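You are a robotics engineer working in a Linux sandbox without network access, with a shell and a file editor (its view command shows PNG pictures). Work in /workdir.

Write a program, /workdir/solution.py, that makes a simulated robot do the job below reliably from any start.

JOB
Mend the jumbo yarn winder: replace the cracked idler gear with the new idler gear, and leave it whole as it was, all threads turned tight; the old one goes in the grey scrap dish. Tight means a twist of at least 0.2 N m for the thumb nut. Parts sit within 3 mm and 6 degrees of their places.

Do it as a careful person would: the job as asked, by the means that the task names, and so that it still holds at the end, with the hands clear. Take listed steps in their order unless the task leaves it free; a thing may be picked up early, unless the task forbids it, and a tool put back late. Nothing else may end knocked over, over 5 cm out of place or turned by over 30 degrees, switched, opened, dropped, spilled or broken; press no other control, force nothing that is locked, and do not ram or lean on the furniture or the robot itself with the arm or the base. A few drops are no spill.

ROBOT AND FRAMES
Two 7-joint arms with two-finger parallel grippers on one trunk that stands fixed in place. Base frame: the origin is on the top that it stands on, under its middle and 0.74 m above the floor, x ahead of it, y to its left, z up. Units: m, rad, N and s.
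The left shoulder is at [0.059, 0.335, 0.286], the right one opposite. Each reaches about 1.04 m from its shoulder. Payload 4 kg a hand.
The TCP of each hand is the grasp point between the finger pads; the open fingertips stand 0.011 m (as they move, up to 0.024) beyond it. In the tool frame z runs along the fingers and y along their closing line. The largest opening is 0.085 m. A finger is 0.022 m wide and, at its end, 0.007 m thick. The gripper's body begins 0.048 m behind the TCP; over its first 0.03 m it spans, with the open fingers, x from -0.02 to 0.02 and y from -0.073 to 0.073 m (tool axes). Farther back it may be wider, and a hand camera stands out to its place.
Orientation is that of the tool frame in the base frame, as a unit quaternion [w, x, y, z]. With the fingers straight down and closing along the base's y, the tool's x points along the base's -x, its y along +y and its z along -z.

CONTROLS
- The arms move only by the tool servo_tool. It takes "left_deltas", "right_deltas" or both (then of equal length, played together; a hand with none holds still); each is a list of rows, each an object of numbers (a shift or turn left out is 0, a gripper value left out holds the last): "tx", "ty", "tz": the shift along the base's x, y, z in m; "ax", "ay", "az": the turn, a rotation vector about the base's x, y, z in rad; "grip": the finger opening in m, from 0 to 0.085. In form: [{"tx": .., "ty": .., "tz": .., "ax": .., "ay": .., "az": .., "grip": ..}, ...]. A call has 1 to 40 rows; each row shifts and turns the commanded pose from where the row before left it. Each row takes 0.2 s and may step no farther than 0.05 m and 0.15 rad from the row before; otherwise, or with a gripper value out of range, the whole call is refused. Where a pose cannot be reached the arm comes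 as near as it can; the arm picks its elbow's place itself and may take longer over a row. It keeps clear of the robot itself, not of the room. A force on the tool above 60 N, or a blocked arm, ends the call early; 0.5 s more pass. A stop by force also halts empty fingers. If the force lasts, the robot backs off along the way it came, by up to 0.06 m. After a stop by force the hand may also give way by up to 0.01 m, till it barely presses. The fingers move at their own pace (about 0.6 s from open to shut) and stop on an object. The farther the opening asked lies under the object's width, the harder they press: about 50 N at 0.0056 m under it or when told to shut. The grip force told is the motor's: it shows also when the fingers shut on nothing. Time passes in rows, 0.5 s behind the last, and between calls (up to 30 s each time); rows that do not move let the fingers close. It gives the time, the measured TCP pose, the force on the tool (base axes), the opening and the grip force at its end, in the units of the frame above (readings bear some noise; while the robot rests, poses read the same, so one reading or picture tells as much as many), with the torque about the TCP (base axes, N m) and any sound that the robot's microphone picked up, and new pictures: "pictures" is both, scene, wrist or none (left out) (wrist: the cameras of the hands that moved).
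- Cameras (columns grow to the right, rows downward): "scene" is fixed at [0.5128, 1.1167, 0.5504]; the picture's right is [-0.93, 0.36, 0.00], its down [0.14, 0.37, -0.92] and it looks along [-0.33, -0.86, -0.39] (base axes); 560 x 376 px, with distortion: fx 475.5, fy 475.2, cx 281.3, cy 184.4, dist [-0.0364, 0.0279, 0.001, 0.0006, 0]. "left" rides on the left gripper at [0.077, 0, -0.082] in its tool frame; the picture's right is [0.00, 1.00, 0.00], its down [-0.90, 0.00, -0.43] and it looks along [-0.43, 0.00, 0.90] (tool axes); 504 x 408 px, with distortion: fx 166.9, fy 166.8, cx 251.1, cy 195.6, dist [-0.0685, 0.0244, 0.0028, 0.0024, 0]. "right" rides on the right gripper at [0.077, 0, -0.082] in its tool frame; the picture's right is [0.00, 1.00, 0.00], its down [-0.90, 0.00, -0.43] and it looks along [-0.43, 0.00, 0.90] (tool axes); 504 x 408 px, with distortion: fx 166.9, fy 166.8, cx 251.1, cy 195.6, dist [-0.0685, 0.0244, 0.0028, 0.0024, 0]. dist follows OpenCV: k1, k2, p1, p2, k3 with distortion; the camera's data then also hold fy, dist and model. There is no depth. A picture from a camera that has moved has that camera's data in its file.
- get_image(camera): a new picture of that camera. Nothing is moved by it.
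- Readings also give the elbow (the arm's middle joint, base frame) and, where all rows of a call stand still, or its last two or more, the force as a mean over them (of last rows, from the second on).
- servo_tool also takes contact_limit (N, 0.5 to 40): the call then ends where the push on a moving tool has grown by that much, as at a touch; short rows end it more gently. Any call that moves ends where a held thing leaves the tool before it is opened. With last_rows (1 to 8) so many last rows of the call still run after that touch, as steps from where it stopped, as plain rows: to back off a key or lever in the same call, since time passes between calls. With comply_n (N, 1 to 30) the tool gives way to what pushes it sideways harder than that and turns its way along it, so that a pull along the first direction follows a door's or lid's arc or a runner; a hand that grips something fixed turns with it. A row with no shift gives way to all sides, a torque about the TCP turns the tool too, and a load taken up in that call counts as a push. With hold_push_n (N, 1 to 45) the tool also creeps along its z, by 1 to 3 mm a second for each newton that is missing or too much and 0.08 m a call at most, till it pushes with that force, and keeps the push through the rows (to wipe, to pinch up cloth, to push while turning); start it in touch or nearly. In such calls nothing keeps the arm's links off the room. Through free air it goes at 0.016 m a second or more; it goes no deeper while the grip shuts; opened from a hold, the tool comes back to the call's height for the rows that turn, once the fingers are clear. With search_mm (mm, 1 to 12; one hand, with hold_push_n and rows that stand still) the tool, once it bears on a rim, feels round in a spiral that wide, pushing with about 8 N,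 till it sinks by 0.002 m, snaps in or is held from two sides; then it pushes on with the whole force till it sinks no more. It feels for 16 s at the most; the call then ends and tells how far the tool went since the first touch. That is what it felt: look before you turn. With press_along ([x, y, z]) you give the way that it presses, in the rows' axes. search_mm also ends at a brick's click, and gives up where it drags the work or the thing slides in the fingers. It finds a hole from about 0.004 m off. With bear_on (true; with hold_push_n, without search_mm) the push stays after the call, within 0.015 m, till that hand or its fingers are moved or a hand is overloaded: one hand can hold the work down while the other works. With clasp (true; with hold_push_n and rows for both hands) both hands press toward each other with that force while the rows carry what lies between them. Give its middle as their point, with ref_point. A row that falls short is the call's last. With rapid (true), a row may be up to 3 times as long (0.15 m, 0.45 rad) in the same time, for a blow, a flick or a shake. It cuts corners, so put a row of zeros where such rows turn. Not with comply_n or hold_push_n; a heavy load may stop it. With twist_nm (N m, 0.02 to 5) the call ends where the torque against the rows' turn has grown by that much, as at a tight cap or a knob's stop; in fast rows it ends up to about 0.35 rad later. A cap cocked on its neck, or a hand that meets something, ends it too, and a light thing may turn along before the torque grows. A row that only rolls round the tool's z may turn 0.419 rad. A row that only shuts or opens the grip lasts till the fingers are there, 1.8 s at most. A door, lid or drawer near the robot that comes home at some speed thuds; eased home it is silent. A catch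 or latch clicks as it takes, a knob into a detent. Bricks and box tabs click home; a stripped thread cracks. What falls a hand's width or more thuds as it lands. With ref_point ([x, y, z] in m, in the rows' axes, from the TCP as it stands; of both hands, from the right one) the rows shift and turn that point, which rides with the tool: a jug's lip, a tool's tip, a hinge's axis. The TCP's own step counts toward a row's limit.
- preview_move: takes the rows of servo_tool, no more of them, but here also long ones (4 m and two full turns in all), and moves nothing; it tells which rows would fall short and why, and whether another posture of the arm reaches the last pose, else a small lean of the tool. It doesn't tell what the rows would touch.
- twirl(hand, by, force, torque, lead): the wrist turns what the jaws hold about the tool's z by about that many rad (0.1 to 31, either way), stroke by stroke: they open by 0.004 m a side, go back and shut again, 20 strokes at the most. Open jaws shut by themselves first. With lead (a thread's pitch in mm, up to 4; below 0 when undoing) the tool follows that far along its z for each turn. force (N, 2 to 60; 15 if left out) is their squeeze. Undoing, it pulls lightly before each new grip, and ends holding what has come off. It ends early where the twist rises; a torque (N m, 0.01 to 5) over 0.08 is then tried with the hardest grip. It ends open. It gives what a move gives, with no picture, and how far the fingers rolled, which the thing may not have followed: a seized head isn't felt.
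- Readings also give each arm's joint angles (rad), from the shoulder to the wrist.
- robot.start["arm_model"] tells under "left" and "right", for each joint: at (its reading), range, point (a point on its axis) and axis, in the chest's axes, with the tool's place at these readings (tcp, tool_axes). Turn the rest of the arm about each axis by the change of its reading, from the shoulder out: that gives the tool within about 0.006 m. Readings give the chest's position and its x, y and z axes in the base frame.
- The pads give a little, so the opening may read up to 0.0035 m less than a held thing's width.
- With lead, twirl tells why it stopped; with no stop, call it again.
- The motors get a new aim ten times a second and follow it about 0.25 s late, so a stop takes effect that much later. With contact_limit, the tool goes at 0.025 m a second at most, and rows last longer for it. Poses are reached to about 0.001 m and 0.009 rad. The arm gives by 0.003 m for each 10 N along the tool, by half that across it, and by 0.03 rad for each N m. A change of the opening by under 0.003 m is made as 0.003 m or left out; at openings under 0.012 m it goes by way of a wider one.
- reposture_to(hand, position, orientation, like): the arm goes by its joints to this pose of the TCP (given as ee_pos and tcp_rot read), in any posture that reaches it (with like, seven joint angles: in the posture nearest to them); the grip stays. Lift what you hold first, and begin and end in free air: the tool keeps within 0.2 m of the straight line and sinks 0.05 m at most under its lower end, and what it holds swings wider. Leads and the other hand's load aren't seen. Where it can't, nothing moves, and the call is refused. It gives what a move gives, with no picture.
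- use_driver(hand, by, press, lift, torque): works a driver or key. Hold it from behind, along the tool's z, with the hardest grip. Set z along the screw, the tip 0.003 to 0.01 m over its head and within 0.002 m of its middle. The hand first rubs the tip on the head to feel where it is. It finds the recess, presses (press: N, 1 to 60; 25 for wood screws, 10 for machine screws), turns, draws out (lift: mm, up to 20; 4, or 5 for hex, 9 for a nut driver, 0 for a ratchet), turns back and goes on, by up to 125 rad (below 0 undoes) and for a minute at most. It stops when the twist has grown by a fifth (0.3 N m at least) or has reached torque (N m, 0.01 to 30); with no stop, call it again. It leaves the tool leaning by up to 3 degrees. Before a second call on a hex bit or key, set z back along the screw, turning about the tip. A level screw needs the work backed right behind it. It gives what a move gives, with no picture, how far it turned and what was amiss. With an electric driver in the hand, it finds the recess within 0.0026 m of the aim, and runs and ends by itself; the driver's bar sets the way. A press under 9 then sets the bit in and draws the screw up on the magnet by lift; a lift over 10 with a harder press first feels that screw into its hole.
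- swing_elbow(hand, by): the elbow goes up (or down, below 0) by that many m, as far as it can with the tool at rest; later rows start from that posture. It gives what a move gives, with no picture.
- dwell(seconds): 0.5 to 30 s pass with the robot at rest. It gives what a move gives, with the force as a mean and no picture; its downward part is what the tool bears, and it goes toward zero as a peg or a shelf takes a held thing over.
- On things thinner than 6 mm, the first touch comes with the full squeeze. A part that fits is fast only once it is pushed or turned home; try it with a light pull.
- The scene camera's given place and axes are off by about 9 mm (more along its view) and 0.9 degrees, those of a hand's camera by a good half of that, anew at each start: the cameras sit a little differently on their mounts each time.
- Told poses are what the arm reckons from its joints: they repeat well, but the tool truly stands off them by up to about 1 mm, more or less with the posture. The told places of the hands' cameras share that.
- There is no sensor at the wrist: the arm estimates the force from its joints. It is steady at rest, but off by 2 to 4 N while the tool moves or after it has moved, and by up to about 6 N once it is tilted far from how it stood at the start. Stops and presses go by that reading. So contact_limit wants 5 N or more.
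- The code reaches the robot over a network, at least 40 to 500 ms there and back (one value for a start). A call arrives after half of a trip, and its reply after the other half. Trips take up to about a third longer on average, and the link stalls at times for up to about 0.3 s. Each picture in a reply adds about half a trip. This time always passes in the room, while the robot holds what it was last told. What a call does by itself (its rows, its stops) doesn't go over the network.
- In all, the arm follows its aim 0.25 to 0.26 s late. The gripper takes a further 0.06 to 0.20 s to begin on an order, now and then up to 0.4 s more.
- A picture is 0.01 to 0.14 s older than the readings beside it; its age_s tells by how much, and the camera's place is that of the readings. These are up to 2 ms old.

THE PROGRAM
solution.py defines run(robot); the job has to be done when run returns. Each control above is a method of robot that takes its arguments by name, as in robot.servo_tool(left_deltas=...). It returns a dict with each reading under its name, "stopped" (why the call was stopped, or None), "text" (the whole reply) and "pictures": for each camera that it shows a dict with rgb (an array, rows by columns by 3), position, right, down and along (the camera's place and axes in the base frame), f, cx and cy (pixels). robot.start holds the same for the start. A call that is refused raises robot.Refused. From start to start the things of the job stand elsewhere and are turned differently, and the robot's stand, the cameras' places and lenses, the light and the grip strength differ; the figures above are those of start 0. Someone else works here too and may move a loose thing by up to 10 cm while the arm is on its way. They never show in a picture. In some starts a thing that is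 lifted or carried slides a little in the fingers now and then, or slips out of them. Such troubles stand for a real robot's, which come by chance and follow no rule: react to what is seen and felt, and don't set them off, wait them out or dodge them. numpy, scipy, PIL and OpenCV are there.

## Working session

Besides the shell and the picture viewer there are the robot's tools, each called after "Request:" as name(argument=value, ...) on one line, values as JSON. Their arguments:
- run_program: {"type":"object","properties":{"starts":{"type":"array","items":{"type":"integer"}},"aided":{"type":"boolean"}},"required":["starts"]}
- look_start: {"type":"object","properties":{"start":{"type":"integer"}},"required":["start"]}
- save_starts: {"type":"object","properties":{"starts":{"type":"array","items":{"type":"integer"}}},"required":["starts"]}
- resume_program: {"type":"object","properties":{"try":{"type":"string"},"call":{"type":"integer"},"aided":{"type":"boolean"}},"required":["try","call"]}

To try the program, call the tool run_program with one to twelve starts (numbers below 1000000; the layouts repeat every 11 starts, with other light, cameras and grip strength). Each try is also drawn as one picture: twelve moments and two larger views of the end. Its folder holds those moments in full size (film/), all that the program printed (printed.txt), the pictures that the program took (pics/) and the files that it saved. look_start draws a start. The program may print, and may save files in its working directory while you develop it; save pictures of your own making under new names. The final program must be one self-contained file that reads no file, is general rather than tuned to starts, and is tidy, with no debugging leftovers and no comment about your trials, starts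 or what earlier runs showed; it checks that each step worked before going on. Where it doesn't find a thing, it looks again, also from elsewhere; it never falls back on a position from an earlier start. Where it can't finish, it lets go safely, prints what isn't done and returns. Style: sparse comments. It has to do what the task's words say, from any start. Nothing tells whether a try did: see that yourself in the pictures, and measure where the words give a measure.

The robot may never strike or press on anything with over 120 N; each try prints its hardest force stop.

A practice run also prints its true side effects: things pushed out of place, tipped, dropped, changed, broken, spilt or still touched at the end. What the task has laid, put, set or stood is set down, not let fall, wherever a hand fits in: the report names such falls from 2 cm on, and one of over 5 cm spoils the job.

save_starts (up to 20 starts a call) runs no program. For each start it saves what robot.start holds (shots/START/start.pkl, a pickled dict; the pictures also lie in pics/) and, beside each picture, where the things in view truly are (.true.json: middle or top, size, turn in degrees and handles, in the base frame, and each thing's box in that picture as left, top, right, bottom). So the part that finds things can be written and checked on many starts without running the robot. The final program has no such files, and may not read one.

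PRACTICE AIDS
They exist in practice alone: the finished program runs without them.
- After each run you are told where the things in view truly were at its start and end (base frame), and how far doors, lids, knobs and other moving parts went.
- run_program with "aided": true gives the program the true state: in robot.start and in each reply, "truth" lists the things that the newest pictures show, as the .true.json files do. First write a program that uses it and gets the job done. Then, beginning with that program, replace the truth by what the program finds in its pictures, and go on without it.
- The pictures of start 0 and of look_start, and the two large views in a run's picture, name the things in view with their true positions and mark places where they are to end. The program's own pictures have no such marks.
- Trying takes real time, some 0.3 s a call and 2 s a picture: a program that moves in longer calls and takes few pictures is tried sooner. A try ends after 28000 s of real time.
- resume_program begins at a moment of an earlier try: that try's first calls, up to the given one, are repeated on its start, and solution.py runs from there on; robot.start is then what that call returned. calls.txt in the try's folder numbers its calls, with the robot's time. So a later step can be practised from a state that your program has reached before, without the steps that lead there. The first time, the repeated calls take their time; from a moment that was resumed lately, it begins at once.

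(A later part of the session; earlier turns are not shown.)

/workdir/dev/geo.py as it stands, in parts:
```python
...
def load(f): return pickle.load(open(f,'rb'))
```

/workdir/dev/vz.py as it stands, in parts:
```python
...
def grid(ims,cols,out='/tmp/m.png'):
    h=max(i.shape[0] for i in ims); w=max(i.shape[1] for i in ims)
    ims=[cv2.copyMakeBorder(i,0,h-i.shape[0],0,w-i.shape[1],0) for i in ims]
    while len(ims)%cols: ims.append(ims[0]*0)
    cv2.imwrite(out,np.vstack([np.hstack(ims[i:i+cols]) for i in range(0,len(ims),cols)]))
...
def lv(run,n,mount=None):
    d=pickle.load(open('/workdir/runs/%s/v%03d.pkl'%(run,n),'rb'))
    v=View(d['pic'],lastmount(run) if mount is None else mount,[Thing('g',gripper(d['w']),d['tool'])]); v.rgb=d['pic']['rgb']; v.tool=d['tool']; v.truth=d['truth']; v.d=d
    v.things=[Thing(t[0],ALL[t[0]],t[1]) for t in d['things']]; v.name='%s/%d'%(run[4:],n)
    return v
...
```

```bash
cd /workdir && sed -n '381,$p' src/e_job.py
```

```text
            for G, cover in waist_grasps(part, waist, width):
                tool = part.T @ G
                if cover > 0.15 and (clearance := self.bench.clearance(terrain, apply(tool, body))) > 0.0008:
                    cost = (landing(part, G, body)[0] + 0.5 * lean_of(tool) ** 2 + self.arm.strain(tool)
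                            + 2 * abs(tool[2, 1]) - 1.5 * cover - 50 * min(clearance, 0.004)
                            + sum(max(0, 1 - norm(rotvec(inv(T) @ tool)) - 20 * apart(T, tool)) for T in missed))
                    options.append((cost, G, width))
        cost, G, width = min(options, key=lambda option: option[0], default=(np.inf, None, None))
        if np.isinf(cost):
            raise Hemmed(part)
        return G, width

    def take_hold(self, part, hold):
        self.held, self.hold, self.width, self.slid = part, hold, self.arm.opening, False
        self.hold = self.fit_held(self.arm.look(), hold)[0]

    def pick(self, part):
        """Take a part and lift it free; gives the grasp."""
        missed = []
        while len(missed) < 6:
            G, width = self.plan_grasp(part, missed)
            opening = width + (0.026 if part is self.head and lean_of(G) < 0.2 else 0.014)
            missed.append(part.T @ G)
            if not self.gets_to(raised(part.T @ G, HOVER), opening):
                continue
            self.confirm(part)
            if self.move(raised(part.T @ G, 0.04)) and self.ease(part.T @ G) < 0.002:
                self.arm.grip(0)
                if abs(self.arm.opening - width) < 0.003:
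                    self.take_hold(part, inv(G))
                    on_winder = part.seated or apply(part.T, part.cloud)[:, 2].min() > 0.01
                    free = raised(self.arm.aim, part.rise + 0.005 if on_winder else 0.01)
                    if any(self.ease(free, 0.003, 20) < 0.003 for _ in range(2)):
                        part.seated = False
                        return G
                    self.ease(missed[-1])
                    self.held = None
                self.arm.grip(opening)
            self.move(raised(self.arm.aim, HOVER), step=0.01)
        raise Hemmed(part)

    def free_spot(self, part, rest, radius):
        """A bare place on the table for the held part: in easy reach, by a short, low way, and far from the edges."""
        arm, bench, others = self.arm, self.bench, self.things(part)
        tops = np.maximum(bench.heights(others), bench.clutter)
        loose = bench.heights([thing for thing in (self.dish, *self.parts) if thing in others and not thing.seated])
        margins = ((~bench.top, 0.05), (tops > 0, 0.025), (tops > 0.1, 0.06),
                   (loose > 0, 0.09 if part is self.head else 0.045))
        lack = sum(np.maximum(0, radius + margin - bench.room(blocked)) for blocked, margin in margins)
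        out, home = (norm((bench.grid - end)[..., :2], axis=-1) for end in (arm.shoulder, self.frame.T[:3, 3]))
        cost = 20 * (lack + np.maximum(0, np.abs(out - 0.44) - 0.19)) + home - np.minimum(bench.room(~bench.top), 0.25)
        cost[~bench.top | (tops > 0) | (bench.grid[..., 0] < 0.05)] = np.inf
        terrain, body, ways, options = bench.terrain(others, 0.01), hand_cloud(self.width + 0.02), self.ways(), []
        for _ in range(50):
            k = np.unravel_index(cost.argmin(), cost.shape)
            spot, price = bench.grid[k], cost[k]
            cost[norm(bench.grid - spot, axis=-1) < 0.03] = np.inf
            for twist in np.linspace(-2.4, 2.4, 13):
                T = flat(*spot, arm.bearing(spot) + twist - tool_yaw(rest @ inv(self.hold))) @ rest
                tools = [T @ inv(self.hold)]
                if tilt_of(rest) > 1:  # it is to be taken again from the far side
                    tools.append(turned(tools[0], np.pi * UP, spot))
                squeeze = max(0.02 - bench.clearance(terrain, apply(tool, body), table=False) for tool in tools)
                strain = sum(map(arm.strain, tools))
                options.append((price + 20 * max(0, squeeze) + strain + 0.15 * ways.price(tools[0]), T))
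        cost, T = min(options, key=lambda option: option[0])
        if np.isinf(cost):
            raise Failed('there is no room on the table')
        return T

    def set_down(self, goal):
        """Lower the held part till it bears, and open the hand."""
        self.move(raised(goal, 0.02), step=0.015)
        self.ease(raised(goal, -0.008), 0.002, 6)
        if self.arm.T[2, 3] - goal[2, 3] > 0.003:
            self.ease(raised(goal, -0.008), 0.002, 8)
        self.let_go()

    def park(self):
        """Set the held part on the table, upright if the grasp allows."""
        part = self.held
        rest = landing(part, inv(self.hold), hand_cloud(self.width))[1]
        radius = min(norm(apply(rest, part.cloud)[:, :2], axis=1).max(), 0.065)
        for _ in range(4):
            T = self.free_spot(part, rest, radius)
            spot = apply(T, part.middle) * (1, 1, 0)
            if (self.gets_to(raised(T @ inv(self.hold), 0.02))
                    and self.bench.is_bare(self.sight(), spot, radius + 0.01, self.things())):
                break
            self.bench.avoid(spot, radius + 0.01)
        self.set_down(T @ inv(self.hold))
        if tilt_of(rest) > 0.06:
            self.lose(part)
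        part.T = flat(*part.T[:2, 3], 0, yaw_of(part.T))
        self.confirm(part)

    def fetch(self, part):
        """Take a part in a grasp that suits its seat; from another, it has to be set down first."""
        if not self.suits_seat(part, self.pick(part)):
            raise Anew

    def put_aside(self, part):
        if part.seated and part in self.nuts:
            self.unscrew(part)
        else:
            self.pick(part)
        self.park()

    def recover(self):
        """Find the lost part, and note if it is where it belongs or stands on the table."""
        part = self.lost
        views = self.locate(part)
        off = inv(self.frame.T @ part.seat) @ part.T
        if norm(off[:3, 3]) < 0.003 and tilt_of(off) < 0.07 and (part.is_round or abs(yaw_of(off)) < 0.05):
            part.T, part.seated = self.frame.T @ part.seat @ flat(yaw=yaw_of(off) * part.is_round), True
        elif part.stands():
            part.T = flat(*part.T[:2, 3], 0, yaw_of(part.T))
            self.is_there(part, views)
        self.look_over(part.centre())

    def make_way(self, part):
        """Move what keeps the hand from a part: the nearest loose part, or else the topmost one on the winder."""
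        gaps = {other: norm((other.centre() - part.centre())[:2]) - other.radius for other in self.parts
                if other is not part and not (other is self.old and self.is_scrapped())}
        near = sorted((other for other in gaps if gaps[other] < 0.075), key=gaps.get)
        movable = [other for other in near if not other.seated] or [other for other in gaps if other.seated]
        if part.seated or not near:
            raise Hemmed(part)
        self.put_aside(movable[0])

    # ---- taking apart

    def note_head(self):
        """See from two sides which way the head leans: the spindle under it is turned the same way."""
        self.phase(self.head, [self.look_down(self.spindle.T[:3, 3], 0.23, twist, 0.11) for twist in (-0.8, 0.8)])
        self.spindle.T = raised(self.head.T, -HEAD_SEAT[2, 3])

    def measure(self):
        views = self.look_round(self.frame.T, 0.14, 0.06)
        self.calibrate(views)
        for wheel in (self.crank, self.spindle, self.old):
            self.phase(wheel, views)
        self.measured = True

    def over_stud(self, nut, height, twist):
        stud = apply(self.frame.T @ nut.seat, (0, 0, height))
        return self.arm.leaned(upright(*(stud + nut.grasp), self.arm.bearing(stud) + twist), stud + 0.011 * UP)

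    def reach_round(self, nut, height, twist):
        goal = self.over_stud(nut, height, twist)
        self.travel(raised(goal, 0.03), nut.width + 0.012)
        if self.ease(goal) > 0.003:
            raise Failed('the hand does not get round a thumb nut')

    def unscrew(self, nut):
        arm, height = self.arm, 0.0
        self.tight.discard(nut)
        self.reach_round(nut, 0, -STROKE / 2)
        for stroke in range(16):
            arm.grip(0)
            if abs(arm.opening - nut.width) > 0.003:
                raise Failed('a thumb nut is not in the fingers')
            arm.roll(STROKE, ADVANCE)
            height = min(height + ADVANCE, 0.006)
            if stroke >= 6:
                low = arm.T
                self.held, self.hold, self.width = nut, inv(low) @ raised(self.frame.T @ nut.seat, height), nut.width
                if self.ease(raised(low, 0.008), 0.001, 8) < 0.002:
                    nut.seated = False
                    return self.take_hold(nut, self.hold)
                self.move(low)
                self.held = None
            arm.grip(nut.width + 0.009)
            arm.roll(-STROKE)
            self.move(self.over_stud(nut, height, -STROKE / 2))
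        raise Failed('a thumb nut does not come off')

    def is_scrapped(self):
        if not self.scrapped:
            return False
        gear = apply(inv(self.dish.T), self.old.centre())
        return np.abs(gear[:2]).max() < 0.04 and gear[2] < 0.035

    def scrap(self):
        """Lay the cracked gear in the dish."""
        arm, gear = self.arm, self.old

        def over_dish():
            centre = self.dish.T[:3, 3] + DISH_FLOOR * UP
            T = flat(*centre, arm.bearing(centre) + twist - tool_yaw(inv(self.hold)))
            tool = arm.leaned(T @ inv(self.hold), centre)
            return raised(tool, centre[2] - apply(tool @ self.hold, gear.shape.corners)[:, 2].min())

        self.scrapped = False
        self.pick(gear)
        twist = np.clip(arm.twist_now(), -1, 1)
        for _ in range(4):
            self.travel(raised(over_dish(), 0.04))
            self.sight()
            if self.confirm_dish():
                break
        self.set_down(over_dish())
        self.scrapped, gear.T = True, flat(*gear.T[:2, 3], DISH_FLOOR, yaw_of(gear.T))
        self.confirm_dish()
        self.confirm(gear)

    # ---- putting together

    def aim_at_seat(self, seat):
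        """The tool pose that brings the held part to a seat (winder's frame), from one picture of both."""
        view = self.sight()
        if self.slid:
            raise Anew
        marks = [thing.at(thing.T) for thing in (self.frame, self.crank)]
        slack = (0.001, 0.001, 0.0005, 0.002, 0.002, 0.003)
        fit(marks, [view], slack, self.things(self.frame, self.crank), (3, 2, 1.5))
        return marks[0].T @ seat @ inv(self.hold)

    def insert(self, part, seat, tries):
        """Lower the held part onto its seat, trying again a little aside (mm) or turned (degrees) while it snags."""
        self.travel(raised(self.frame.T @ seat @ inv(self.hold), part.rise + 0.012))
        for x, y, yaw in tries:
            goal = self.aim_at_seat(seat @ flat(x / 1000, y / 1000, 0, np.radians(yaw)))
            self.move(raised(goal, part.rise + 0.005), raised(goal, part.rise + 0.002), step=0.002)
            self.ease(raised(goal, -0.002), 0.0015, 7)
            if self.arm.T[2, 3] - goal[2, 3] < 0.002:
                part.T, part.seated = self.frame.T @ seat, True
                self.let_go()
                if not self.is_there(part, [self.arm.look()]):
                    self.lose(part)
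                return
            self.move(raised(goal, part.rise + 0.008), step=0.004)
        raise Anew

    def fit_gear(self):
        """Put on the new gear, turned so that its teeth pass between those of both neighbours."""
        views, votes = [self.look_down(self.frame.T[:3, 3], 0.12)], 0
        for wheel, seat in ((self.crank, CRANK_SEAT), (self.spindle, SPINDLE_SEAT)):
            self.phase(wheel, views)
            votes += np.exp(-1j * wheel.folds * yaw_of(inv(self.frame.T @ seat) @ wheel.T))
        self.fetch(self.new)
        self.insert(self.new, GEAR_SEAT @ flat(yaw=np.angle(votes) / 13), ASIDE + [(0, 0, 7), (0, 0, -7)])

    def fit_bridge(self):
        self.fetch(self.bridge)
        self.insert(self.bridge, BRIDGE_SEAT, ASIDE)

    def fit_head(self):
        self.phase(self.spindle, [self.look_down(self.spindle.T[:3, 3], 0.12, twist) for twist in (-0.8, 0.8)])
        self.fetch(self.head)
        seat = flat(*HEAD_SEAT[:3, 3], yaw_of(inv(self.frame.T) @ self.spindle.T))
        self.insert(self.head, seat, [(0, 0, yaw) for yaw in (0, 4, -4, 8, -8, 18, -18, 36, -36)])

    def start_thread(self, nut):
        """Set the held nut on its stud and turn it till it resists a pull."""
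        arm = self.arm
        nut_yaw = arm.bearing(apply(self.frame.T, nut.seat[:3, 3])) + STROKE / 2 - tool_yaw(inv(self.hold))
        seat = nut.seat @ flat(yaw=nut_yaw - yaw_of(self.frame.T))
        stud = apply(self.frame.T @ seat, (0, 0, 0.007))
        self.travel(raised(arm.leaned(self.frame.T @ raised(seat, 0.006) @ inv(self.hold), stud), 0.012))
        for x, y, _ in ASIDE:
            goal = arm.leaned(self.aim_at_seat(seat @ flat(x / 1000, y / 1000, 0.006)), stud)
            self.move(raised(goal, 0.005), step=0.002)
            self.ease(raised(goal, -0.004), 0.001, 6)
            arm.roll(-STROKE, -ADVANCE)
            low = arm.T
            if self.ease(raised(low, 0.006), 0.001, 7) > 0.003:
                self.move(low)
                self.held, nut.T, nut.seated = None, self.frame.T @ nut.seat, True
                return
            arm.roll(STROKE, 0.002)
        raise Anew

    def screw_on(self, nut):
        arm = self.arm
        self.fetch(nut)
        self.start_thread(nut)
        for stroke in range(1, 7):
            arm.grip(nut.width + 0.009)
            arm.roll(STROKE)
            self.move(self.over_stud(nut, 0.006 - stroke * ADVANCE, STROKE / 2))
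            arm.grip(nut.width - 0.002)
            arm.roll(-STROKE, -ADVANCE)
        arm.grip(nut.width + 0.012)
        self.move(raised(arm.aim, 0.03), step=0.01)

    def tighten(self, nut):
        """Turn a nut home, then on with the hardest grip, and feel what twist it bears."""
        arm = self.arm
        for _ in range(4):
            self.reach_round(nut, 0.001, STROKE / 4)
            arm.twirl(by=10, lead=1000 * THREAD_PITCH, torque=0.3)
            home = 'twist' in (arm.stopped or '')
            self.move(self.over_stud(nut, 0.0005, arm.twist_now()))
            arm.grip(0)
            loaded = arm.rolling_torque()
            arm.grip(nut.width + 0.012)
            twist = loaded - arm.rolling_torque()
            self.move(raised(arm.aim, 0.03), step=0.01)
            if twist > (TIGHT / 2 if home else TIGHT):
                return self.tight.add(nut)
        raise Failed('a thumb nut does not get tight')

    def inspect(self):
        views = self.look_round(self.frame.T, 0.22, 0.0)
        for part in (self.new, self.bridge, *self.nuts, self.head):
            trial = part.at(part.T)
            share = fit([trial], views, (0.003, 0.003, 0.003, 0.05, 0.05, 0.1), self.things(part))
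            if share < 0.3 or apart(trial.T, self.frame.T @ part.seat) > 0.003 or tilt_of(trial.T) > 0.1:
                raise Failed(f'the {part.name} does not sit as it should')
        self.look_down(self.dish.T[:3, 3], 0.15, 0.0)
        self.confirm_dish()
        self.confirm(self.old)
        self.inspected = self.is_scrapped()

    # ---- the steps

    def steps_left(self):
        """What remains to be done, in its order: each step's words, its action and what that acts on."""
        head, bridge, opened, mended = self.head, self.bridge, not self.old.seated, self.new.seated
        fallen = [part for part in self.parts if not part.seated and part in self.things(self.held)
                  and not part.stands() and not (part is self.old and self.is_scrapped())]
        steps = [(not self.held, 'set down what the hand holds', self.park),
                 (not self.lost, 'find the part that got away', self.recover),
                 *[(False, f'stand up the {part.name}', self.put_aside, part) for part in fallen],
                 (self.surveyed, 'find the winder, the new gear and the dish', self.survey),
                 (opened or not head.seated, 'take off the winding head', self.put_aside, head),
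                 (self.measured, 'measure the winder', self.measure),
                 *[(opened or not nut.seated, 'take off a thumb nut', self.put_aside, nut) for nut in self.nuts],
                 (opened or not bridge.seated, 'take off the gear bridge', self.put_aside, bridge),
                 (self.is_scrapped(), 'put the cracked gear in the dish', self.scrap),
                 (mended, 'put on the new gear', self.fit_gear),
                 (mended and bridge.seated, 'put back the gear bridge', self.fit_bridge),
                 *[(mended and nut.seated, 'put back a thumb nut', self.screw_on, nut) for nut in self.nuts],
                 *[(nut in self.tight, 'tighten a thumb nut', self.tighten, nut) for nut in self.nuts[::-1]],
                 (mended and head.seated, 'put back the winding head', self.fit_head),
                 (self.inspected, 'check the result', self.inspect)]
        return [step for done, *step in steps if not done]

    def attempt(self, action, *args):
        with suppress(Anew):
            try:
                action(*args)
            except Hemmed as trouble:
                self.make_way(trouble.part)

    def work(self):
        for _ in range(90):
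            if not (steps := self.steps_left()):
                return
            self.attempt(*steps[0][1:])
        raise Failed('a part keeps slipping or does not go onto its seat')

    def withdraw(self):
        with suppress(Failed, Anew, self.robot.Refused):
            if self.held:
                self.park()
        with suppress(Failed, self.robot.Refused):
            if self.arm and not self.held:
                self.arm.grip(max(self.arm.opening, 0.04))
                self.rise(HIGH)


def run(robot):
    job = Job(robot)
    try:
        job.work()
    except (Failed, robot.Refused) as reason:
        print(f'Stopped because {reason}. Not done:', '; '.join(step[0] for step in job.steps_left()))
    job.withdraw()
```

```bash
cd /workdir && cat dev/hooks.py dev/build.sh dev/ed.py dev/resume.py dev/py; ls dev; ls runs | tail -30
```

```text
# ======== dev hooks
import pickle, sys, traceback, time as _time
cv2.setNumThreads(1)
D = dict(n=0, depth=0, t=0.0, truth=[], job=None, calls=0, reply=None)
_log = open('log.txt', 'w')
def L(*a):
    _log.write('%6.1f c%d %s%s\n' % (D['t'], D['calls'], '  ' * D['depth'], ' '.join(str(x) for x in a))); _log.flush()
def P(T):
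    if T is None: return 'None'
    up = T[2, 2] > 0
    return '(%.1f %.1f %.1f y%.1f t%.1f)' % (*(T[:3, 3] * 1e3), np.degrees(yaw_of(T) if up else tool_yaw(T)), np.degrees(tilt_of(T if up else T @ UPSIDE_DOWN)))
def S(x):
    if isinstance(x, Thing): return x.name
    if isinstance(x, np.ndarray) and x.shape == (4, 4): return P(x)
    if isinstance(x, np.ndarray): return str(x.round(4))
    if isinstance(x, View): return 'v%s' % getattr(x, 'n', '')
    if isinstance(x, (list, tuple)): return '[' + ','.join(S(y) for y in x[:5]) + (',..' if len(x) > 5 else '') + ']'
    if isinstance(x, float): return '%.4g' % x
    if callable(x): return x.__name__
    return str(x)
class Spy:
    def __init__(s, r): s.r = r; s.start = r.start; s.Refused = r.Refused
    def __getattr__(s, name):
        def call(**k):
            rep = getattr(s.r, name)(**k); D['calls'] += 1; D['t'] = rep.get('time', D['t'])
            if rep.get('truth'): D['truth'] = rep['truth']
            if name == 'get_image': D['pic'] = rep
            else:
                D['reply'] = rep
                h = k.get('hand') or ('left' if 'left_deltas' in k else 'right')
                T = pose(rep[h + '_ee_pos'], Rotation.from_quat(np.roll(rep[h + '_tcp_rot'], -1)).as_rotvec())
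                txt = ' | '.join(l for l in rep['text'].split('\n') if not l.startswith(('left_', 'right_', 'chest', 'time', 'picture')) and 'joints allow' not in l)
                rows = k.get(h + '_deltas', [])
                L('.', name[:5], len(rows), {a: b for a, b in k.items() if not a.endswith('deltas') and a != 'hand'} or '', P(T), 'w%.1f' % (1e3 * rep[h + '_gripper_width']), 'g%.0f' % rep[h + '_grip_force'], 'F', rep[h + '_ft_force'], 'Tz', rep[h + '_wrist_torque'][2], 'q', np.round(rep[h + '_joint angles'], 2).tolist(), 'ez%.2f' % rep[h + '_elbow'][2], txt)
            return rep
        return call
SEEN = set()
_look = Arm.look
def look(self):
    v = _look(self); v.n = D['n']; D['n'] += 1; j = D['job']
    pickle.dump(dict(pic=D['pic']['pictures'][self.hand], tool=v.tool, w=self.opening, mount=self.mount.copy(), truth=D['pic'].get('truth'), t=D['t'],
                     things=[(t.name, t.T, getattr(t, 'seated', None)) for t in j.things()], held=j.held and j.held.name, hold=j.hold), open('v%03d.pkl' % v.n, 'wb'))
    L('look', v.n, P(v.tool))
    for t in j.things():
        c = [x for x in D['pic'].get('truth') or [] if x['name'] == NAMES.get(t.name) and 'centre' in x]
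        if not c: continue
        T = v.tool @ j.hold if t is j.held and j.hold is not None else t.T
        m = apply(T, (t.shape.corners.max(0) + t.shape.corners.min(0)) / 2)
        x = min(c, key=lambda x: norm(m - x['centre'])); d = (x['centre'] - m) * 1e3
        if t.name == 'thumb nut' and len(c) == 1 and min(j.nuts, key=lambda n: norm(n.T[:3, 3] - x['centre'])) is not t: continue
        key = (id(t), tuple((d / 3).round()))
        if t.name not in ('crank', 'spindle') and (norm(d) > (2.5 if t is j.held else 5) or abs(x['tilt'] - np.degrees(tilt_of(T))) > 3) and key not in SEEN:
            SEEN.add(key); L('# OFF', t.name, 'held' if t is j.held else '', d.round(1), 'tool', (d @ v.tool[:3, :3]).round(1), 'tilt', x['tilt'], 'believed %.0f' % np.degrees(tilt_of(T)), 'v%d' % v.n)
    return v
Arm.look = look
NAMES = {'winding head': 'winding head', 'thumb nut': 'thumb nut', 'gear bridge': 'gear bridge', 'cracked gear': 'cracked idler gear', 'new gear': 'idler gear', 'scrap dish': 'grey scrap dish', 'crank': 'crank wheel', 'spindle': 'spindle gear'}
def TR(t):
    c = [x for x in D['truth'] if x['name'] == NAMES.get(t.name) and 'centre' in x]
    if not c or t.T is None: return ''
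    m = apply(t.T, (t.shape.corners.max(0) + t.shape.corners.min(0)) / 2)
    x = min(c, key=lambda x: norm(m - x['centre']))
    return 'TRUE d=%s y%.0f t%.0f' % (((m - x['centre']) * 1e3).round(1), x['yaw'], x['tilt'])
_fit = fit
def fit(things, views, *a, **k):
    b = P(things[0].T); r = _fit(things, views, *a, **k)
    if not D.get('quiet'): L('fit', things[0].name, S(views), b, '->', P(things[0].T), 'share %.2f' % r, TR(things[0]), 'mount %s' % (views[0].mount * 1e3).round(1) if k.get('calibrate') else '')
    return r
_search = search
def search(*a, **k):
    r = _search(*a, **k); L('search', len(a[2]), '%.2f' % r[0], P(r[1])); return r
_any = any_pose
def any_pose(part, views, spot, others):
    D['quiet'] = 1; r = _any(part, views, spot, others); D['quiet'] = 0
    L('# any_pose', part.name, S(views), S(spot), '%.2f' % r[0], S(apply(r[1], part.middle)), 'tilt %.0f' % np.degrees(tilt_of(r[1])), TR(part.at(r[1]))); return r
_path = Job.path
def path(self, goal, grip):
    p = _path(self, goal, grip)
    if self.held:
        c = np.array([(T @ self.hold)[:3, 3] for T in p]); L('# carry', self.held.name, 'len %.0f top %.0f rows %d' % (1e3 * norm(np.diff(c, axis=0), axis=1).sum(), 1e3 * c[:, 2].max(), len(p)))
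    return p
Job.path = path
def trace(name, f):
    def g(self, *a, **k):
        L('>', name, *[S(x) for x in a], k or ''); D['depth'] += 1
        if name == 'attempt': save(self)
        try: r = f(self, *a, **k)
        except BaseException as e: L('!!', name, repr(e)); raise
        finally: D['depth'] -= 1
        if r is not None: L('<', name, S(r), ('hold ' + S((self.hold[:3, 3] * 1e3).round(1)) + S(np.degrees(rotvec(self.hold @ UPSIDE_DOWN @ flat(yaw=-yaw_of(self.hold @ UPSIDE_DOWN))).round(1)))) if name == 'sight' and self.held else '')
        if name == 'plan_rescue': L('# plan lean %.0f pitch %.0f width %.0f land %.0f strain %.1f' % (np.degrees(lean_of(a[0].T @ r[0])), np.degrees(lean_of(r[0])), r[1] * 1e3, np.degrees(tilt_of(landing(a[0], r[0], hand_cloud(r[1]))[1])), self.arm.strain(a[0].T @ r[0])))
        if name == 'sight' and self.slid: L('# slid')
        return r
    g.__name__ = name
    return g
def state(j):
    ts = (j.frame, j.crank, j.spindle, j.dish, *j.parts)
    return dict(top=np.packbits(j.bench.top), clutter=np.float16(j.bench.clutter), things=[(t.T, t.seated, getattr(t, 'seat', None)) for t in ts], hand=j.arm and j.arm.hand, mount=j.arm and j.arm.mount, step=D['step'], calls=D['calls'], see=__import__('zlib').compress(np.uint8(j.bench.see_through.clip(0, 2)).tobytes()), scrapped=j.scrapped, tight=[n in j.tight for n in j.nuts], flags=(j.surveyed, j.measured), lost=j.lost and j.parts.index(j.lost), held=bool(j.held))
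def save(j):
    pickle.dump(state(j), open('ck%02d.pkl' % D['step'], 'wb')); L('# step', D['step'], 'call', D['calls']); D['step'] += 1
D['step'] = 0
for _n, _f in list(vars(Job).items()):
    if callable(_f) and _n not in ('__init__', 'things', 'move', 'grasps', 'steps_left', 'ways', 'work', 'travel', 'over_stud', 'lifts', 'path', 'suits_seat', 'seen_at', 'is_scrapped', 'fit_held', 'lookouts', 'lose'): setattr(Job, _n, trace(_n, _f))
_init = Job.__init__
def init(self, robot): D['job'] = self; _init(self, robot)
Job.__init__ = init
_run = run
def run(robot):
    pickle.dump(robot.start, open('start.pkl', 'wb'))
    try: _run(Spy(robot))
    finally: L('end', traceback.format_exc()); print('t', D['t'], 'looks', D['n'])
#!/bin/bash
cd /workdir; cat src/[a-z]_*.py > solution.py
[ "$1" = clean ] || cat dev/hooks.py >> solution.py
[ -f "$1" ] && cat "$1" >> solution.py
python3 -m py_compile solution.py; rm -rf __pycache__
def sub(f,a,b):
    f='/workdir/src/'+{'a':'a_geom','b':'b_models','c':'c_vision','d':'d_arm','e':'e_job'}[f]+'.py' if len(f)==1 else '/workdir/'+f
    s=open(f).read(); assert s.count(a)==1,(f,s.count(a),a); open(f,'w').write(s.replace(a,b))
def between(f,a,z,b):
    f='/workdir/src/'+{'a':'a_geom','b':'b_models','c':'c_vision','d':'d_arm','e':'e_job'}[f]+'.py' if len(f)==1 else '/workdir/'+f
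    s=open(f).read(); assert s.count(a)==1,(f,s.count(a),a); i=s.index(a); j=s.index(z,i) if z else len(s); open(f,'w').write(s[:i]+b+s[j:])
# usage: resume.py RUN K [extra.py]  -> builds solution.py that goes on from checkpoint K of that run
import sys,pickle,zlib,base64,os,numpy as np
run,k=sys.argv[1],int(sys.argv[2])
os.system('dev/build.sh '+' '.join(sys.argv[3:]))
d=pickle.load(open('runs/%s/start.pkl'%run,'rb')); ck=pickle.load(open('runs/%s/ck%02d.pkl'%(run,k),'rb'))
d={a:b for a,b in d.items() if a!='truth'}
for p in d['pictures'].values(): p['rgb']=p['rgb']*0+100
blob=base64.b64encode(zlib.compress(pickle.dumps((d,ck)))).decode()
open('solution.py','a').write('''
import base64,zlib
START,CK=pickle.loads(zlib.decompress(base64.b64decode(%r)))
_init2=Job.__init__
def init2(j,robot):
    now=robot.start; robot.start=START; _init2(j,robot); ck=CK; b=j.bench
    for a in j.arms: a.read(now)
    j.arm=j.arms[ck['hand']=='right']; j.arm.mount[:]=ck['mount']
    b.top=np.unpackbits(ck['top'])[:b.top.size].reshape(b.top.shape)>0; b.clutter=np.float32(ck['clutter'])
    b.see_through[:]=np.frombuffer(zlib.decompress(ck['see']),np.uint8).reshape(b.see_through.shape)
    for t,(T,s,_) in zip((j.frame,j.crank,j.spindle,j.dish,*j.parts),ck['things']): t.T,t.seated=T,s
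    j.scrapped=ck['scrapped']; j.tight={n for n,t in zip(j.nuts,ck['tight']) if t}; j.surveyed,j.measured=ck['flags']
    j.lost=None if ck['lost'] is None else j.parts[ck['lost']]; assert not ck['held']
    D['calls']=ck['calls']; D['step']=ck['step']
Job.__init__=init2
_run2=run
def run(robot):
    _run2(robot); pickle.dump(START,open('start.pkl','wb'))
'''%blob)
print('resume',run,'call',ck['calls'])
#!/bin/bash
cd /workdir; PYTHONPATH=$PYTHONPATH:/workdir/dev exec python3 "$@"
anytest.py
base.py
build.sh
carry.py
ed.py
elbow.py
exp1.py
exp2.py
exp3.py
exp4.py
geo.py
geofit.py
hooks.py
kin.py
loc.py
maps.py
models0.py
mont.py
mounts.pkl
moved.py
odd.py
offjob.py
py
qplot.py
rec.py
rec2.py
refit.py
resume.py
src_022
src_025
src_027
src_029
tight.py
track.py
truth.py
vz.py
028_start106
028_start107
028_start108
028_start109
028_start110
028_start111
029_start112
029_start113
029_start114
029_start115
029_start116
029_start117
029_start118
029_start119
029_start120
029_start122
030_start102
031_start117
032_start130
032_start131
032_start132
032_start133
032_start134
032_start135
032_start136
032_start137
032_start138
032_start139
032_start140
032_start141
```

```bash
cd /workdir && cat dev/vz.py dev/maps.py dev/anytest.py dev/rec2.py dev/exp3.py; df -h /workdir | tail -1; ls runs/032_start135 | head -20; ls shots/0 shots/0/pics
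```

```text
import pickle,sys,time,glob,os
sys.path.insert(0,'/workdir/dev')
for f in sorted(glob.glob('/workdir/src/[a-z]_*.py')): exec(compile(open(f).read(),f,'exec'))
def toolT(p,q): return pose(p,Rotation.from_quat(np.roll(q,-1)).as_rotvec())
def startviews(s):
    d=pickle.load(open(f'/workdir/shots/{s}/start.pkl','rb')); V={}
    for c,p in d['pictures'].items():
        V[c]=View(p,np.zeros(6),[] if c=='scene' else [Thing('g',gripper(.085),toolT(d[c+'_ee_pos'],d[c+'_tcp_rot']))]); V[c].rgb=p['rgb']
    return d,V
def loadv(f,mount):
    d=pickle.load(open('/workdir/runs/'+f+'.pkl','rb')); T=np.eye(4); T[:3,:3]=d['R']; T[:3,3]=d['p']
    v=View(d['pic'],mount,[Thing('g',gripper(d['w']),T)]); v.rgb=d['pic']['rgb']; v.tool=T; v.name=f; v.truth=d['truth']; return v
def overlay(v,things,others=(),sc=3,crop=None,hand=False,around=None,label=None):
    im=cv2.resize(v.rgb[:,:,::-1],None,fx=sc,fy=sc,interpolation=cv2.INTER_CUBIC)
    def dot(uv,c):
        for p in uv:
            if np.abs(p).max()<2000: cv2.circle(im,tuple(np.round(((p+.5)*sc-.5)*16).astype(int).tolist()),14,c,-1,cv2.LINE_AA,4)
    for t in things:
        P,n,_=v.outline(t.shape,t.T,[o for o in list(things)+list(others) if o is not t])
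        if len(P): dot(v.project(apply(t.T,P)),(255,0,255))
    for b in v.blockers if hand else []:
        P,_,_=b.shape.silhouette(apply(inv(b.T),v.camera()[:3,3]),.002); dot(v.project(apply(b.T,P)),(255,255,0))
    if around:
        c=v.project(apply(things[0].T,things[0].shape.corners.mean(0))); c=np.clip(c,around,v.size-around).astype(int); crop=(c[0]-around,c[1]-around,c[0]+around,c[1]+around)
    if crop: im=im[int(crop[1]*sc):int(crop[3]*sc),int(crop[0]*sc):int(crop[2]*sc)].copy()
    if label: cv2.putText(im,label,(3,13),0,.45,(0,255,255),1)
    return im
def grid(ims,cols,out='/tmp/m.png'):
    h=max(i.shape[0] for i in ims); w=max(i.shape[1] for i in ims)
    ims=[cv2.copyMakeBorder(i,0,h-i.shape[0],0,w-i.shape[1],0) for i in ims]
    while len(ims)%cols: ims.append(ims[0]*0)
    cv2.imwrite(out,np.vstack([np.hstack(ims[i:i+cols]) for i in range(0,len(ims),cols)]))
PARTS={p.name:p for p in (winding_head(),thumb_nut(flat()),gear_bridge(),idler_gear('cracked gear','yellow'),idler_gear('new gear','green'))}
OLD_GEAR,NEW_GEAR=PARTS['cracked gear'].shape,PARTS['new gear'].shape
NAMES={'cracked gear':'cracked idler gear','new gear':'idler gear'}
ALL={'frame':FRAME,'crank':CRANK,'spindle':SPINDLE,'scrap dish':DISH,'winding head':HEAD,'thumb nut':NUT,'gear bridge':BRIDGE,'cracked gear':OLD_GEAR,'new gear':NEW_GEAR}
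def lastmount(run):
    return pickle.load(open(sorted(glob.glob('/workdir/runs/%s/v*.pkl'%run))[-1],'rb'))['mount']
def lv(run,n,mount=None):
    d=pickle.load(open('/workdir/runs/%s/v%03d.pkl'%(run,n),'rb'))
    v=View(d['pic'],lastmount(run) if mount is None else mount,[Thing('g',gripper(d['w']),d['tool'])]); v.rgb=d['pic']['rgb']; v.tool=d['tool']; v.truth=d['truth']; v.d=d
    v.things=[Thing(t[0],ALL[t[0]],t[1]) for t in d['things']]; v.name='%s/%d'%(run[4:],n)
    return v
def true_of(v,name,near):
    c=[x for x in v.truth if x['name']==name and 'centre' in x]
    return min(c,key=lambda x:norm(np.array(x['centre'])-near)) if c else None
from vz import *
import types
def load(run,k):
    d=pickle.load(open('runs/'+run+'/start.pkl','rb')); ck=pickle.load(open('runs/%s/ck%02d.pkl'%(run,k),'rb'))
    j=Job(types.SimpleNamespace(start=d)); j.arm=j.arms[ck['hand']=='right']
    j.bench.top=np.unpackbits(ck['top'])[:j.bench.top.size].reshape(j.bench.top.shape)>0; j.bench.clutter=np.float32(ck['clutter'])
    for t,(T,s,_) in zip((j.frame,j.crank,j.spindle,j.dish,*j.parts),ck['things']): t.T,t.seated=T,s
    return j
def draw(j,lines=(),half=0.42):
    b=j.bench; z=3; h=b.heights(j.things(),z); k=lambda m:np.kron(m,np.ones((z,z)))
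    im=np.zeros(h.shape+(3,),np.uint8); im[k(b.top)>0]=(70,110,70); im[k(b.clutter)>0]=(60,60,200)
    im[h>0]=(np.clip(h[h>0]/0.12,0,1)[:,None]*155+100)
    ix=lambda p:tuple(int(v) for v in b.index(np.array(p),h)[::-1])
    cv2.circle(im,ix(j.arm.shoulder),5,(255,200,0),-1); cv2.circle(im,ix(j.arm.shoulder),int(.24/.005*z),(255,200,0),1); cv2.circle(im,ix([0,0,0]),5,(0,200,255),-1)
    for l in lines: cv2.polylines(im,[np.array([ix(p) for p in l])],False,(255,0,255),1)
    c=ix((j.frame.T[:3,3]*2+j.arm.shoulder)/3); r=int(half/.005*z)
    im=cv2.copyMakeBorder(im,r,r,r,r,0)[c[1]:c[1]+2*r,c[0]:c[0]+2*r]
    return im[::-1,::-1].copy()
if __name__=='__main__':
    print([(r,len(glob.glob(r+'/ck*'))) for r in glob.glob('runs/02[56]*')])
    grid([draw(load(r,7)) for r in sys.argv[1:]],3)
# re-run any_pose on the close views of recorded searches
from vz import *
import re
from multiprocessing import Pool
def things_of(v):
    out=[]
    for t in v.things:
        if t.name in PARTS: t=PARTS[t.name].at(t.T)
        out.append(t)
    return out
def one(a):
    run,name,n0,spot,old=a; V=[lv(run,n) for n in range(n0,n0+4)]; part=PARTS[name]; others=things_of(V[0])
    for v in V: v.single_out(part.paint,others)
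    t=time.time(); sc,T=any_pose(part,V,spot,others); m=apply(T,(part.shape.corners.max(0)+part.shape.corners.min(0))/2); x=true_of(V[0],NAMES.get(name,name),m) or dict(centre=np.zeros(3),tilt=-1)
    return '%s %-12s v%-3d old %s new %.2f t%-3.0f true t%-3d d%.0f %.0fs'%(run[:12],name,n0,old,sc,np.degrees(tilt_of(T)),x['tilt'],1e3*norm(m-x['centre']),time.time()-t)
if __name__=='__main__':
    jobs=[]
    for d in sys.argv[1:]:
        ls=[l for l in open(d+'/log.txt') if '# any_pose' in l]
        ms=[re.search(r'any_pose (.*?) \[v(\d+),.*?\] \[(.*?)\] (\S+) .*? tilt (\d+)',l) for l in ls]
        for m in ms:
            if sum(x[2]==m[2] for x in ms)==1 and float(m[4])>0.5: jobs.append((d[5:],m[1],int(m[2]),np.array(m[3].split(),float),'%s t%-3s'%(m[4],m[5])))
    cv2.setNumThreads(1)
    with Pool(os.cpu_count()) as p: print('\n'.join(p.map(one,jobs,1)))
import sys,re
# compact story of the recoveries
for d in [a for a in sys.argv[1:] if a[0]!='-']:
    out=[]; quiet=0; last=None; k=0
    for l in open(d+'/log.txt'):
        m=re.match(r'\s*([\d.]+) (c\d+) +(.*)',l)
        if not m: continue
        c,t=m[2],m[3]; s=None
        if t.startswith('# DROP'): s='\n  %s DROP %s z%s'%(c,t.split(' from')[0][7:],t.split('(')[1].split()[2])
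        elif t.startswith('# any_pose'):
            sc=float(re.search(r'\] (-?\d\.\d\d) \[',t)[1]); last=(sc,re.sub(r'.*?\] -?\d\.\d\d (\[.*?\]) tilt (\d+) ?(TRUE d=(\[.*\]) y\S+ (t\d+))?.*',r'\1 t\2 err\4 true-\5',t))
        elif t.startswith('< locate'): s='found %.2f %s'%(last[0],re.sub(r' +',' ',last[1]))
        elif t.startswith('# plan'): s=t[2:].replace('lean ','L').replace('pitch ','P').replace('width ','W').replace('land ','>').replace(' strain 0.0','')
        elif t.startswith('# slid'): s='slid'
        elif t.startswith(('> make_way','> hunt')): s=t[2:28]
        elif t.startswith('!!'):
            if not quiet: s=c+t
        elif t.startswith('. ') and 'left the' in t: s='\n  %s SLIP %s'%(c,re.search(r'\(.*?\)',t)[0])
        elif t.startswith('. ') and 'swing' not in t and ('out of reach' in t or 'crack' in t or 'short' in t): s=c+' SHORT'
        elif t.startswith(('> insert','> start_thread')): k=0
        elif t.startswith('> aim_at_seat'):
            k+=1
            if k>1: s='retry'
        quiet=t.startswith('!!')
        if s: out.append(s)
    print('==',d[5:],' | '.join(out))

# practice: open the hand now and then while carrying, mostly where the load is high
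CHANCE, MOST = 0.3, 3
_gets_to = Job.gets_to
def gets_to(self, goal, grip=None):
    rng = D.setdefault('rng', np.random.default_rng(int(self.robot.start['pictures']['scene']['rgb'].sum()) + 1))
    n = D.setdefault('drops', []); part = self.held
    if part and len(n) < MOST and part not in n and lean_of(self.arm.T) < 0.3 and apart(self.arm.T, goal) > 0.1 and rng.random() < CHANCE:
        n.append(part)
        path = self.path(goal, grip); w = np.array([max((T @ self.hold)[2, 3], 0.001) ** 3 for T in path[2:-3]]); k = 2 + rng.choice(len(w), p=w / w.sum())
        self.move(*path[:k], step=0.04)
        L('# DROP', part.name, 'from', P(part.T))
        self.arm.move(*path[k:k + 2], grip=OPEN); self.arm.grip(OPEN)
        self.lose(part)
    return _gets_to(self, goal, grip)
Job.gets_to = gets_to
/dev/vda        252G  4.7G   77G   6% /
calls.txt
ck00.pkl
ck01.pkl
ck02.pkl
ck03.pkl
ck04.pkl
ck05.pkl
ck06.pkl
ck07.pkl
ck08.pkl
film.png
log.txt
printed.txt
solution.py
start.pkl
v000.pkl
v001.pkl
v002.pkl
v003.pkl
v004.pkl
shots/0:
pics
start.pkl

shots/0/pics:
000_left.json
000_left.png
000_left.true.json
000_right.json
000_right.png
000_right.true.json
000_scene.json
000_scene.png
000_scene.true.json
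```

```bash
cd /workdir && cp -r src dev/src_032 && cat > /tmp/light.py <<'E'
from vz import *
rows=[]
for s in sorted(int(x) for x in os.listdir('shots') if x.isdigit()):
    d=pickle.load(open(f'shots/{s}/start.pkl','rb'))
    f=[(d['pictures'][c]['rgb'][...,1]>245).mean() for c in ('left','right','scene')]
    m=[np.median(d['pictures'][c]['rgb'][...,1]) for c in ('left','right')]
    rows.append((max(f[:2]),s,np.round(f,2),m))
rows.sort(key=lambda r:-r[0])
for r in rows[:14]: print(r[1:])
print(sorted((min(r[3]),r[1]) for r in rows)[:6])
ims=[]
for r in rows[:6]:
    d=pickle.load(open(f'shots/{r[1]}/start.pkl','rb')); c=['left','right'][int(np.argmax(r[2][:2]))]
    im=d['pictures'][c]['rgb'][:,:,::-1].copy(); cv2.putText(im,str(r[1]),(5,20),0,.7,(0,0,255),2); ims.append(im)
for run,n in (('032_start135',1),('032_start141',1),('032_start137',1)):
    im=lv(run,n).rgb[:,:,::-1].copy(); cv2.putText(im,run,(5,20),0,.7,(0,0,255),2); ims.append(im)
grid(ims,3)
E
dev/py /tmp/light.py
```

```text
(23, array([0.17, 0.  , 0.01]), [np.float64(117.0), np.float64(66.0)])
(210, array([0.16, 0.05, 0.04]), [np.float64(104.0), np.float64(73.0)])
(216, array([0.13, 0.  , 0.  ]), [np.float64(92.0), np.float64(98.0)])
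(212, array([0.08, 0.1 , 0.  ]), [np.float64(45.0), np.float64(64.0)])
(45, array([0.09, 0.02, 0.06]), [np.float64(84.0), np.float64(74.0)])
(40, array([0.07, 0.01, 0.03]), [np.float64(73.0), np.float64(94.0)])
(4, array([0.03, 0.07, 0.07]), [np.float64(98.0), np.float64(99.0)])
(200, array([0.07, 0.  , 0.05]), [np.float64(63.0), np.float64(60.0)])
(5, array([0.05, 0.07, 0.01]), [np.float64(94.0), np.float64(104.0)])
(16, array([0.06, 0.04, 0.07]), [np.float64(47.0), np.float64(66.0)])
(26, array([0.06, 0.02, 0.  ]), [np.float64(105.0), np.float64(91.0)])
(11, array([0.04, 0.06, 0.06]), [np.float64(71.0), np.float64(58.0)])
(43, array([0.06, 0.03, 0.04]), [np.float64(88.0), np.float64(80.0)])
(218, array([0.03, 0.05, 0.05]), [np.float64(102.0), np.float64(103.0)])
[(np.float64(29.0), 37), (np.float64(31.0), 3), (np.float64(45.0), 212), (np.float64(47.0), 16), (np.float64(51.0), 25), (np.float64(52.0), 50)]
```

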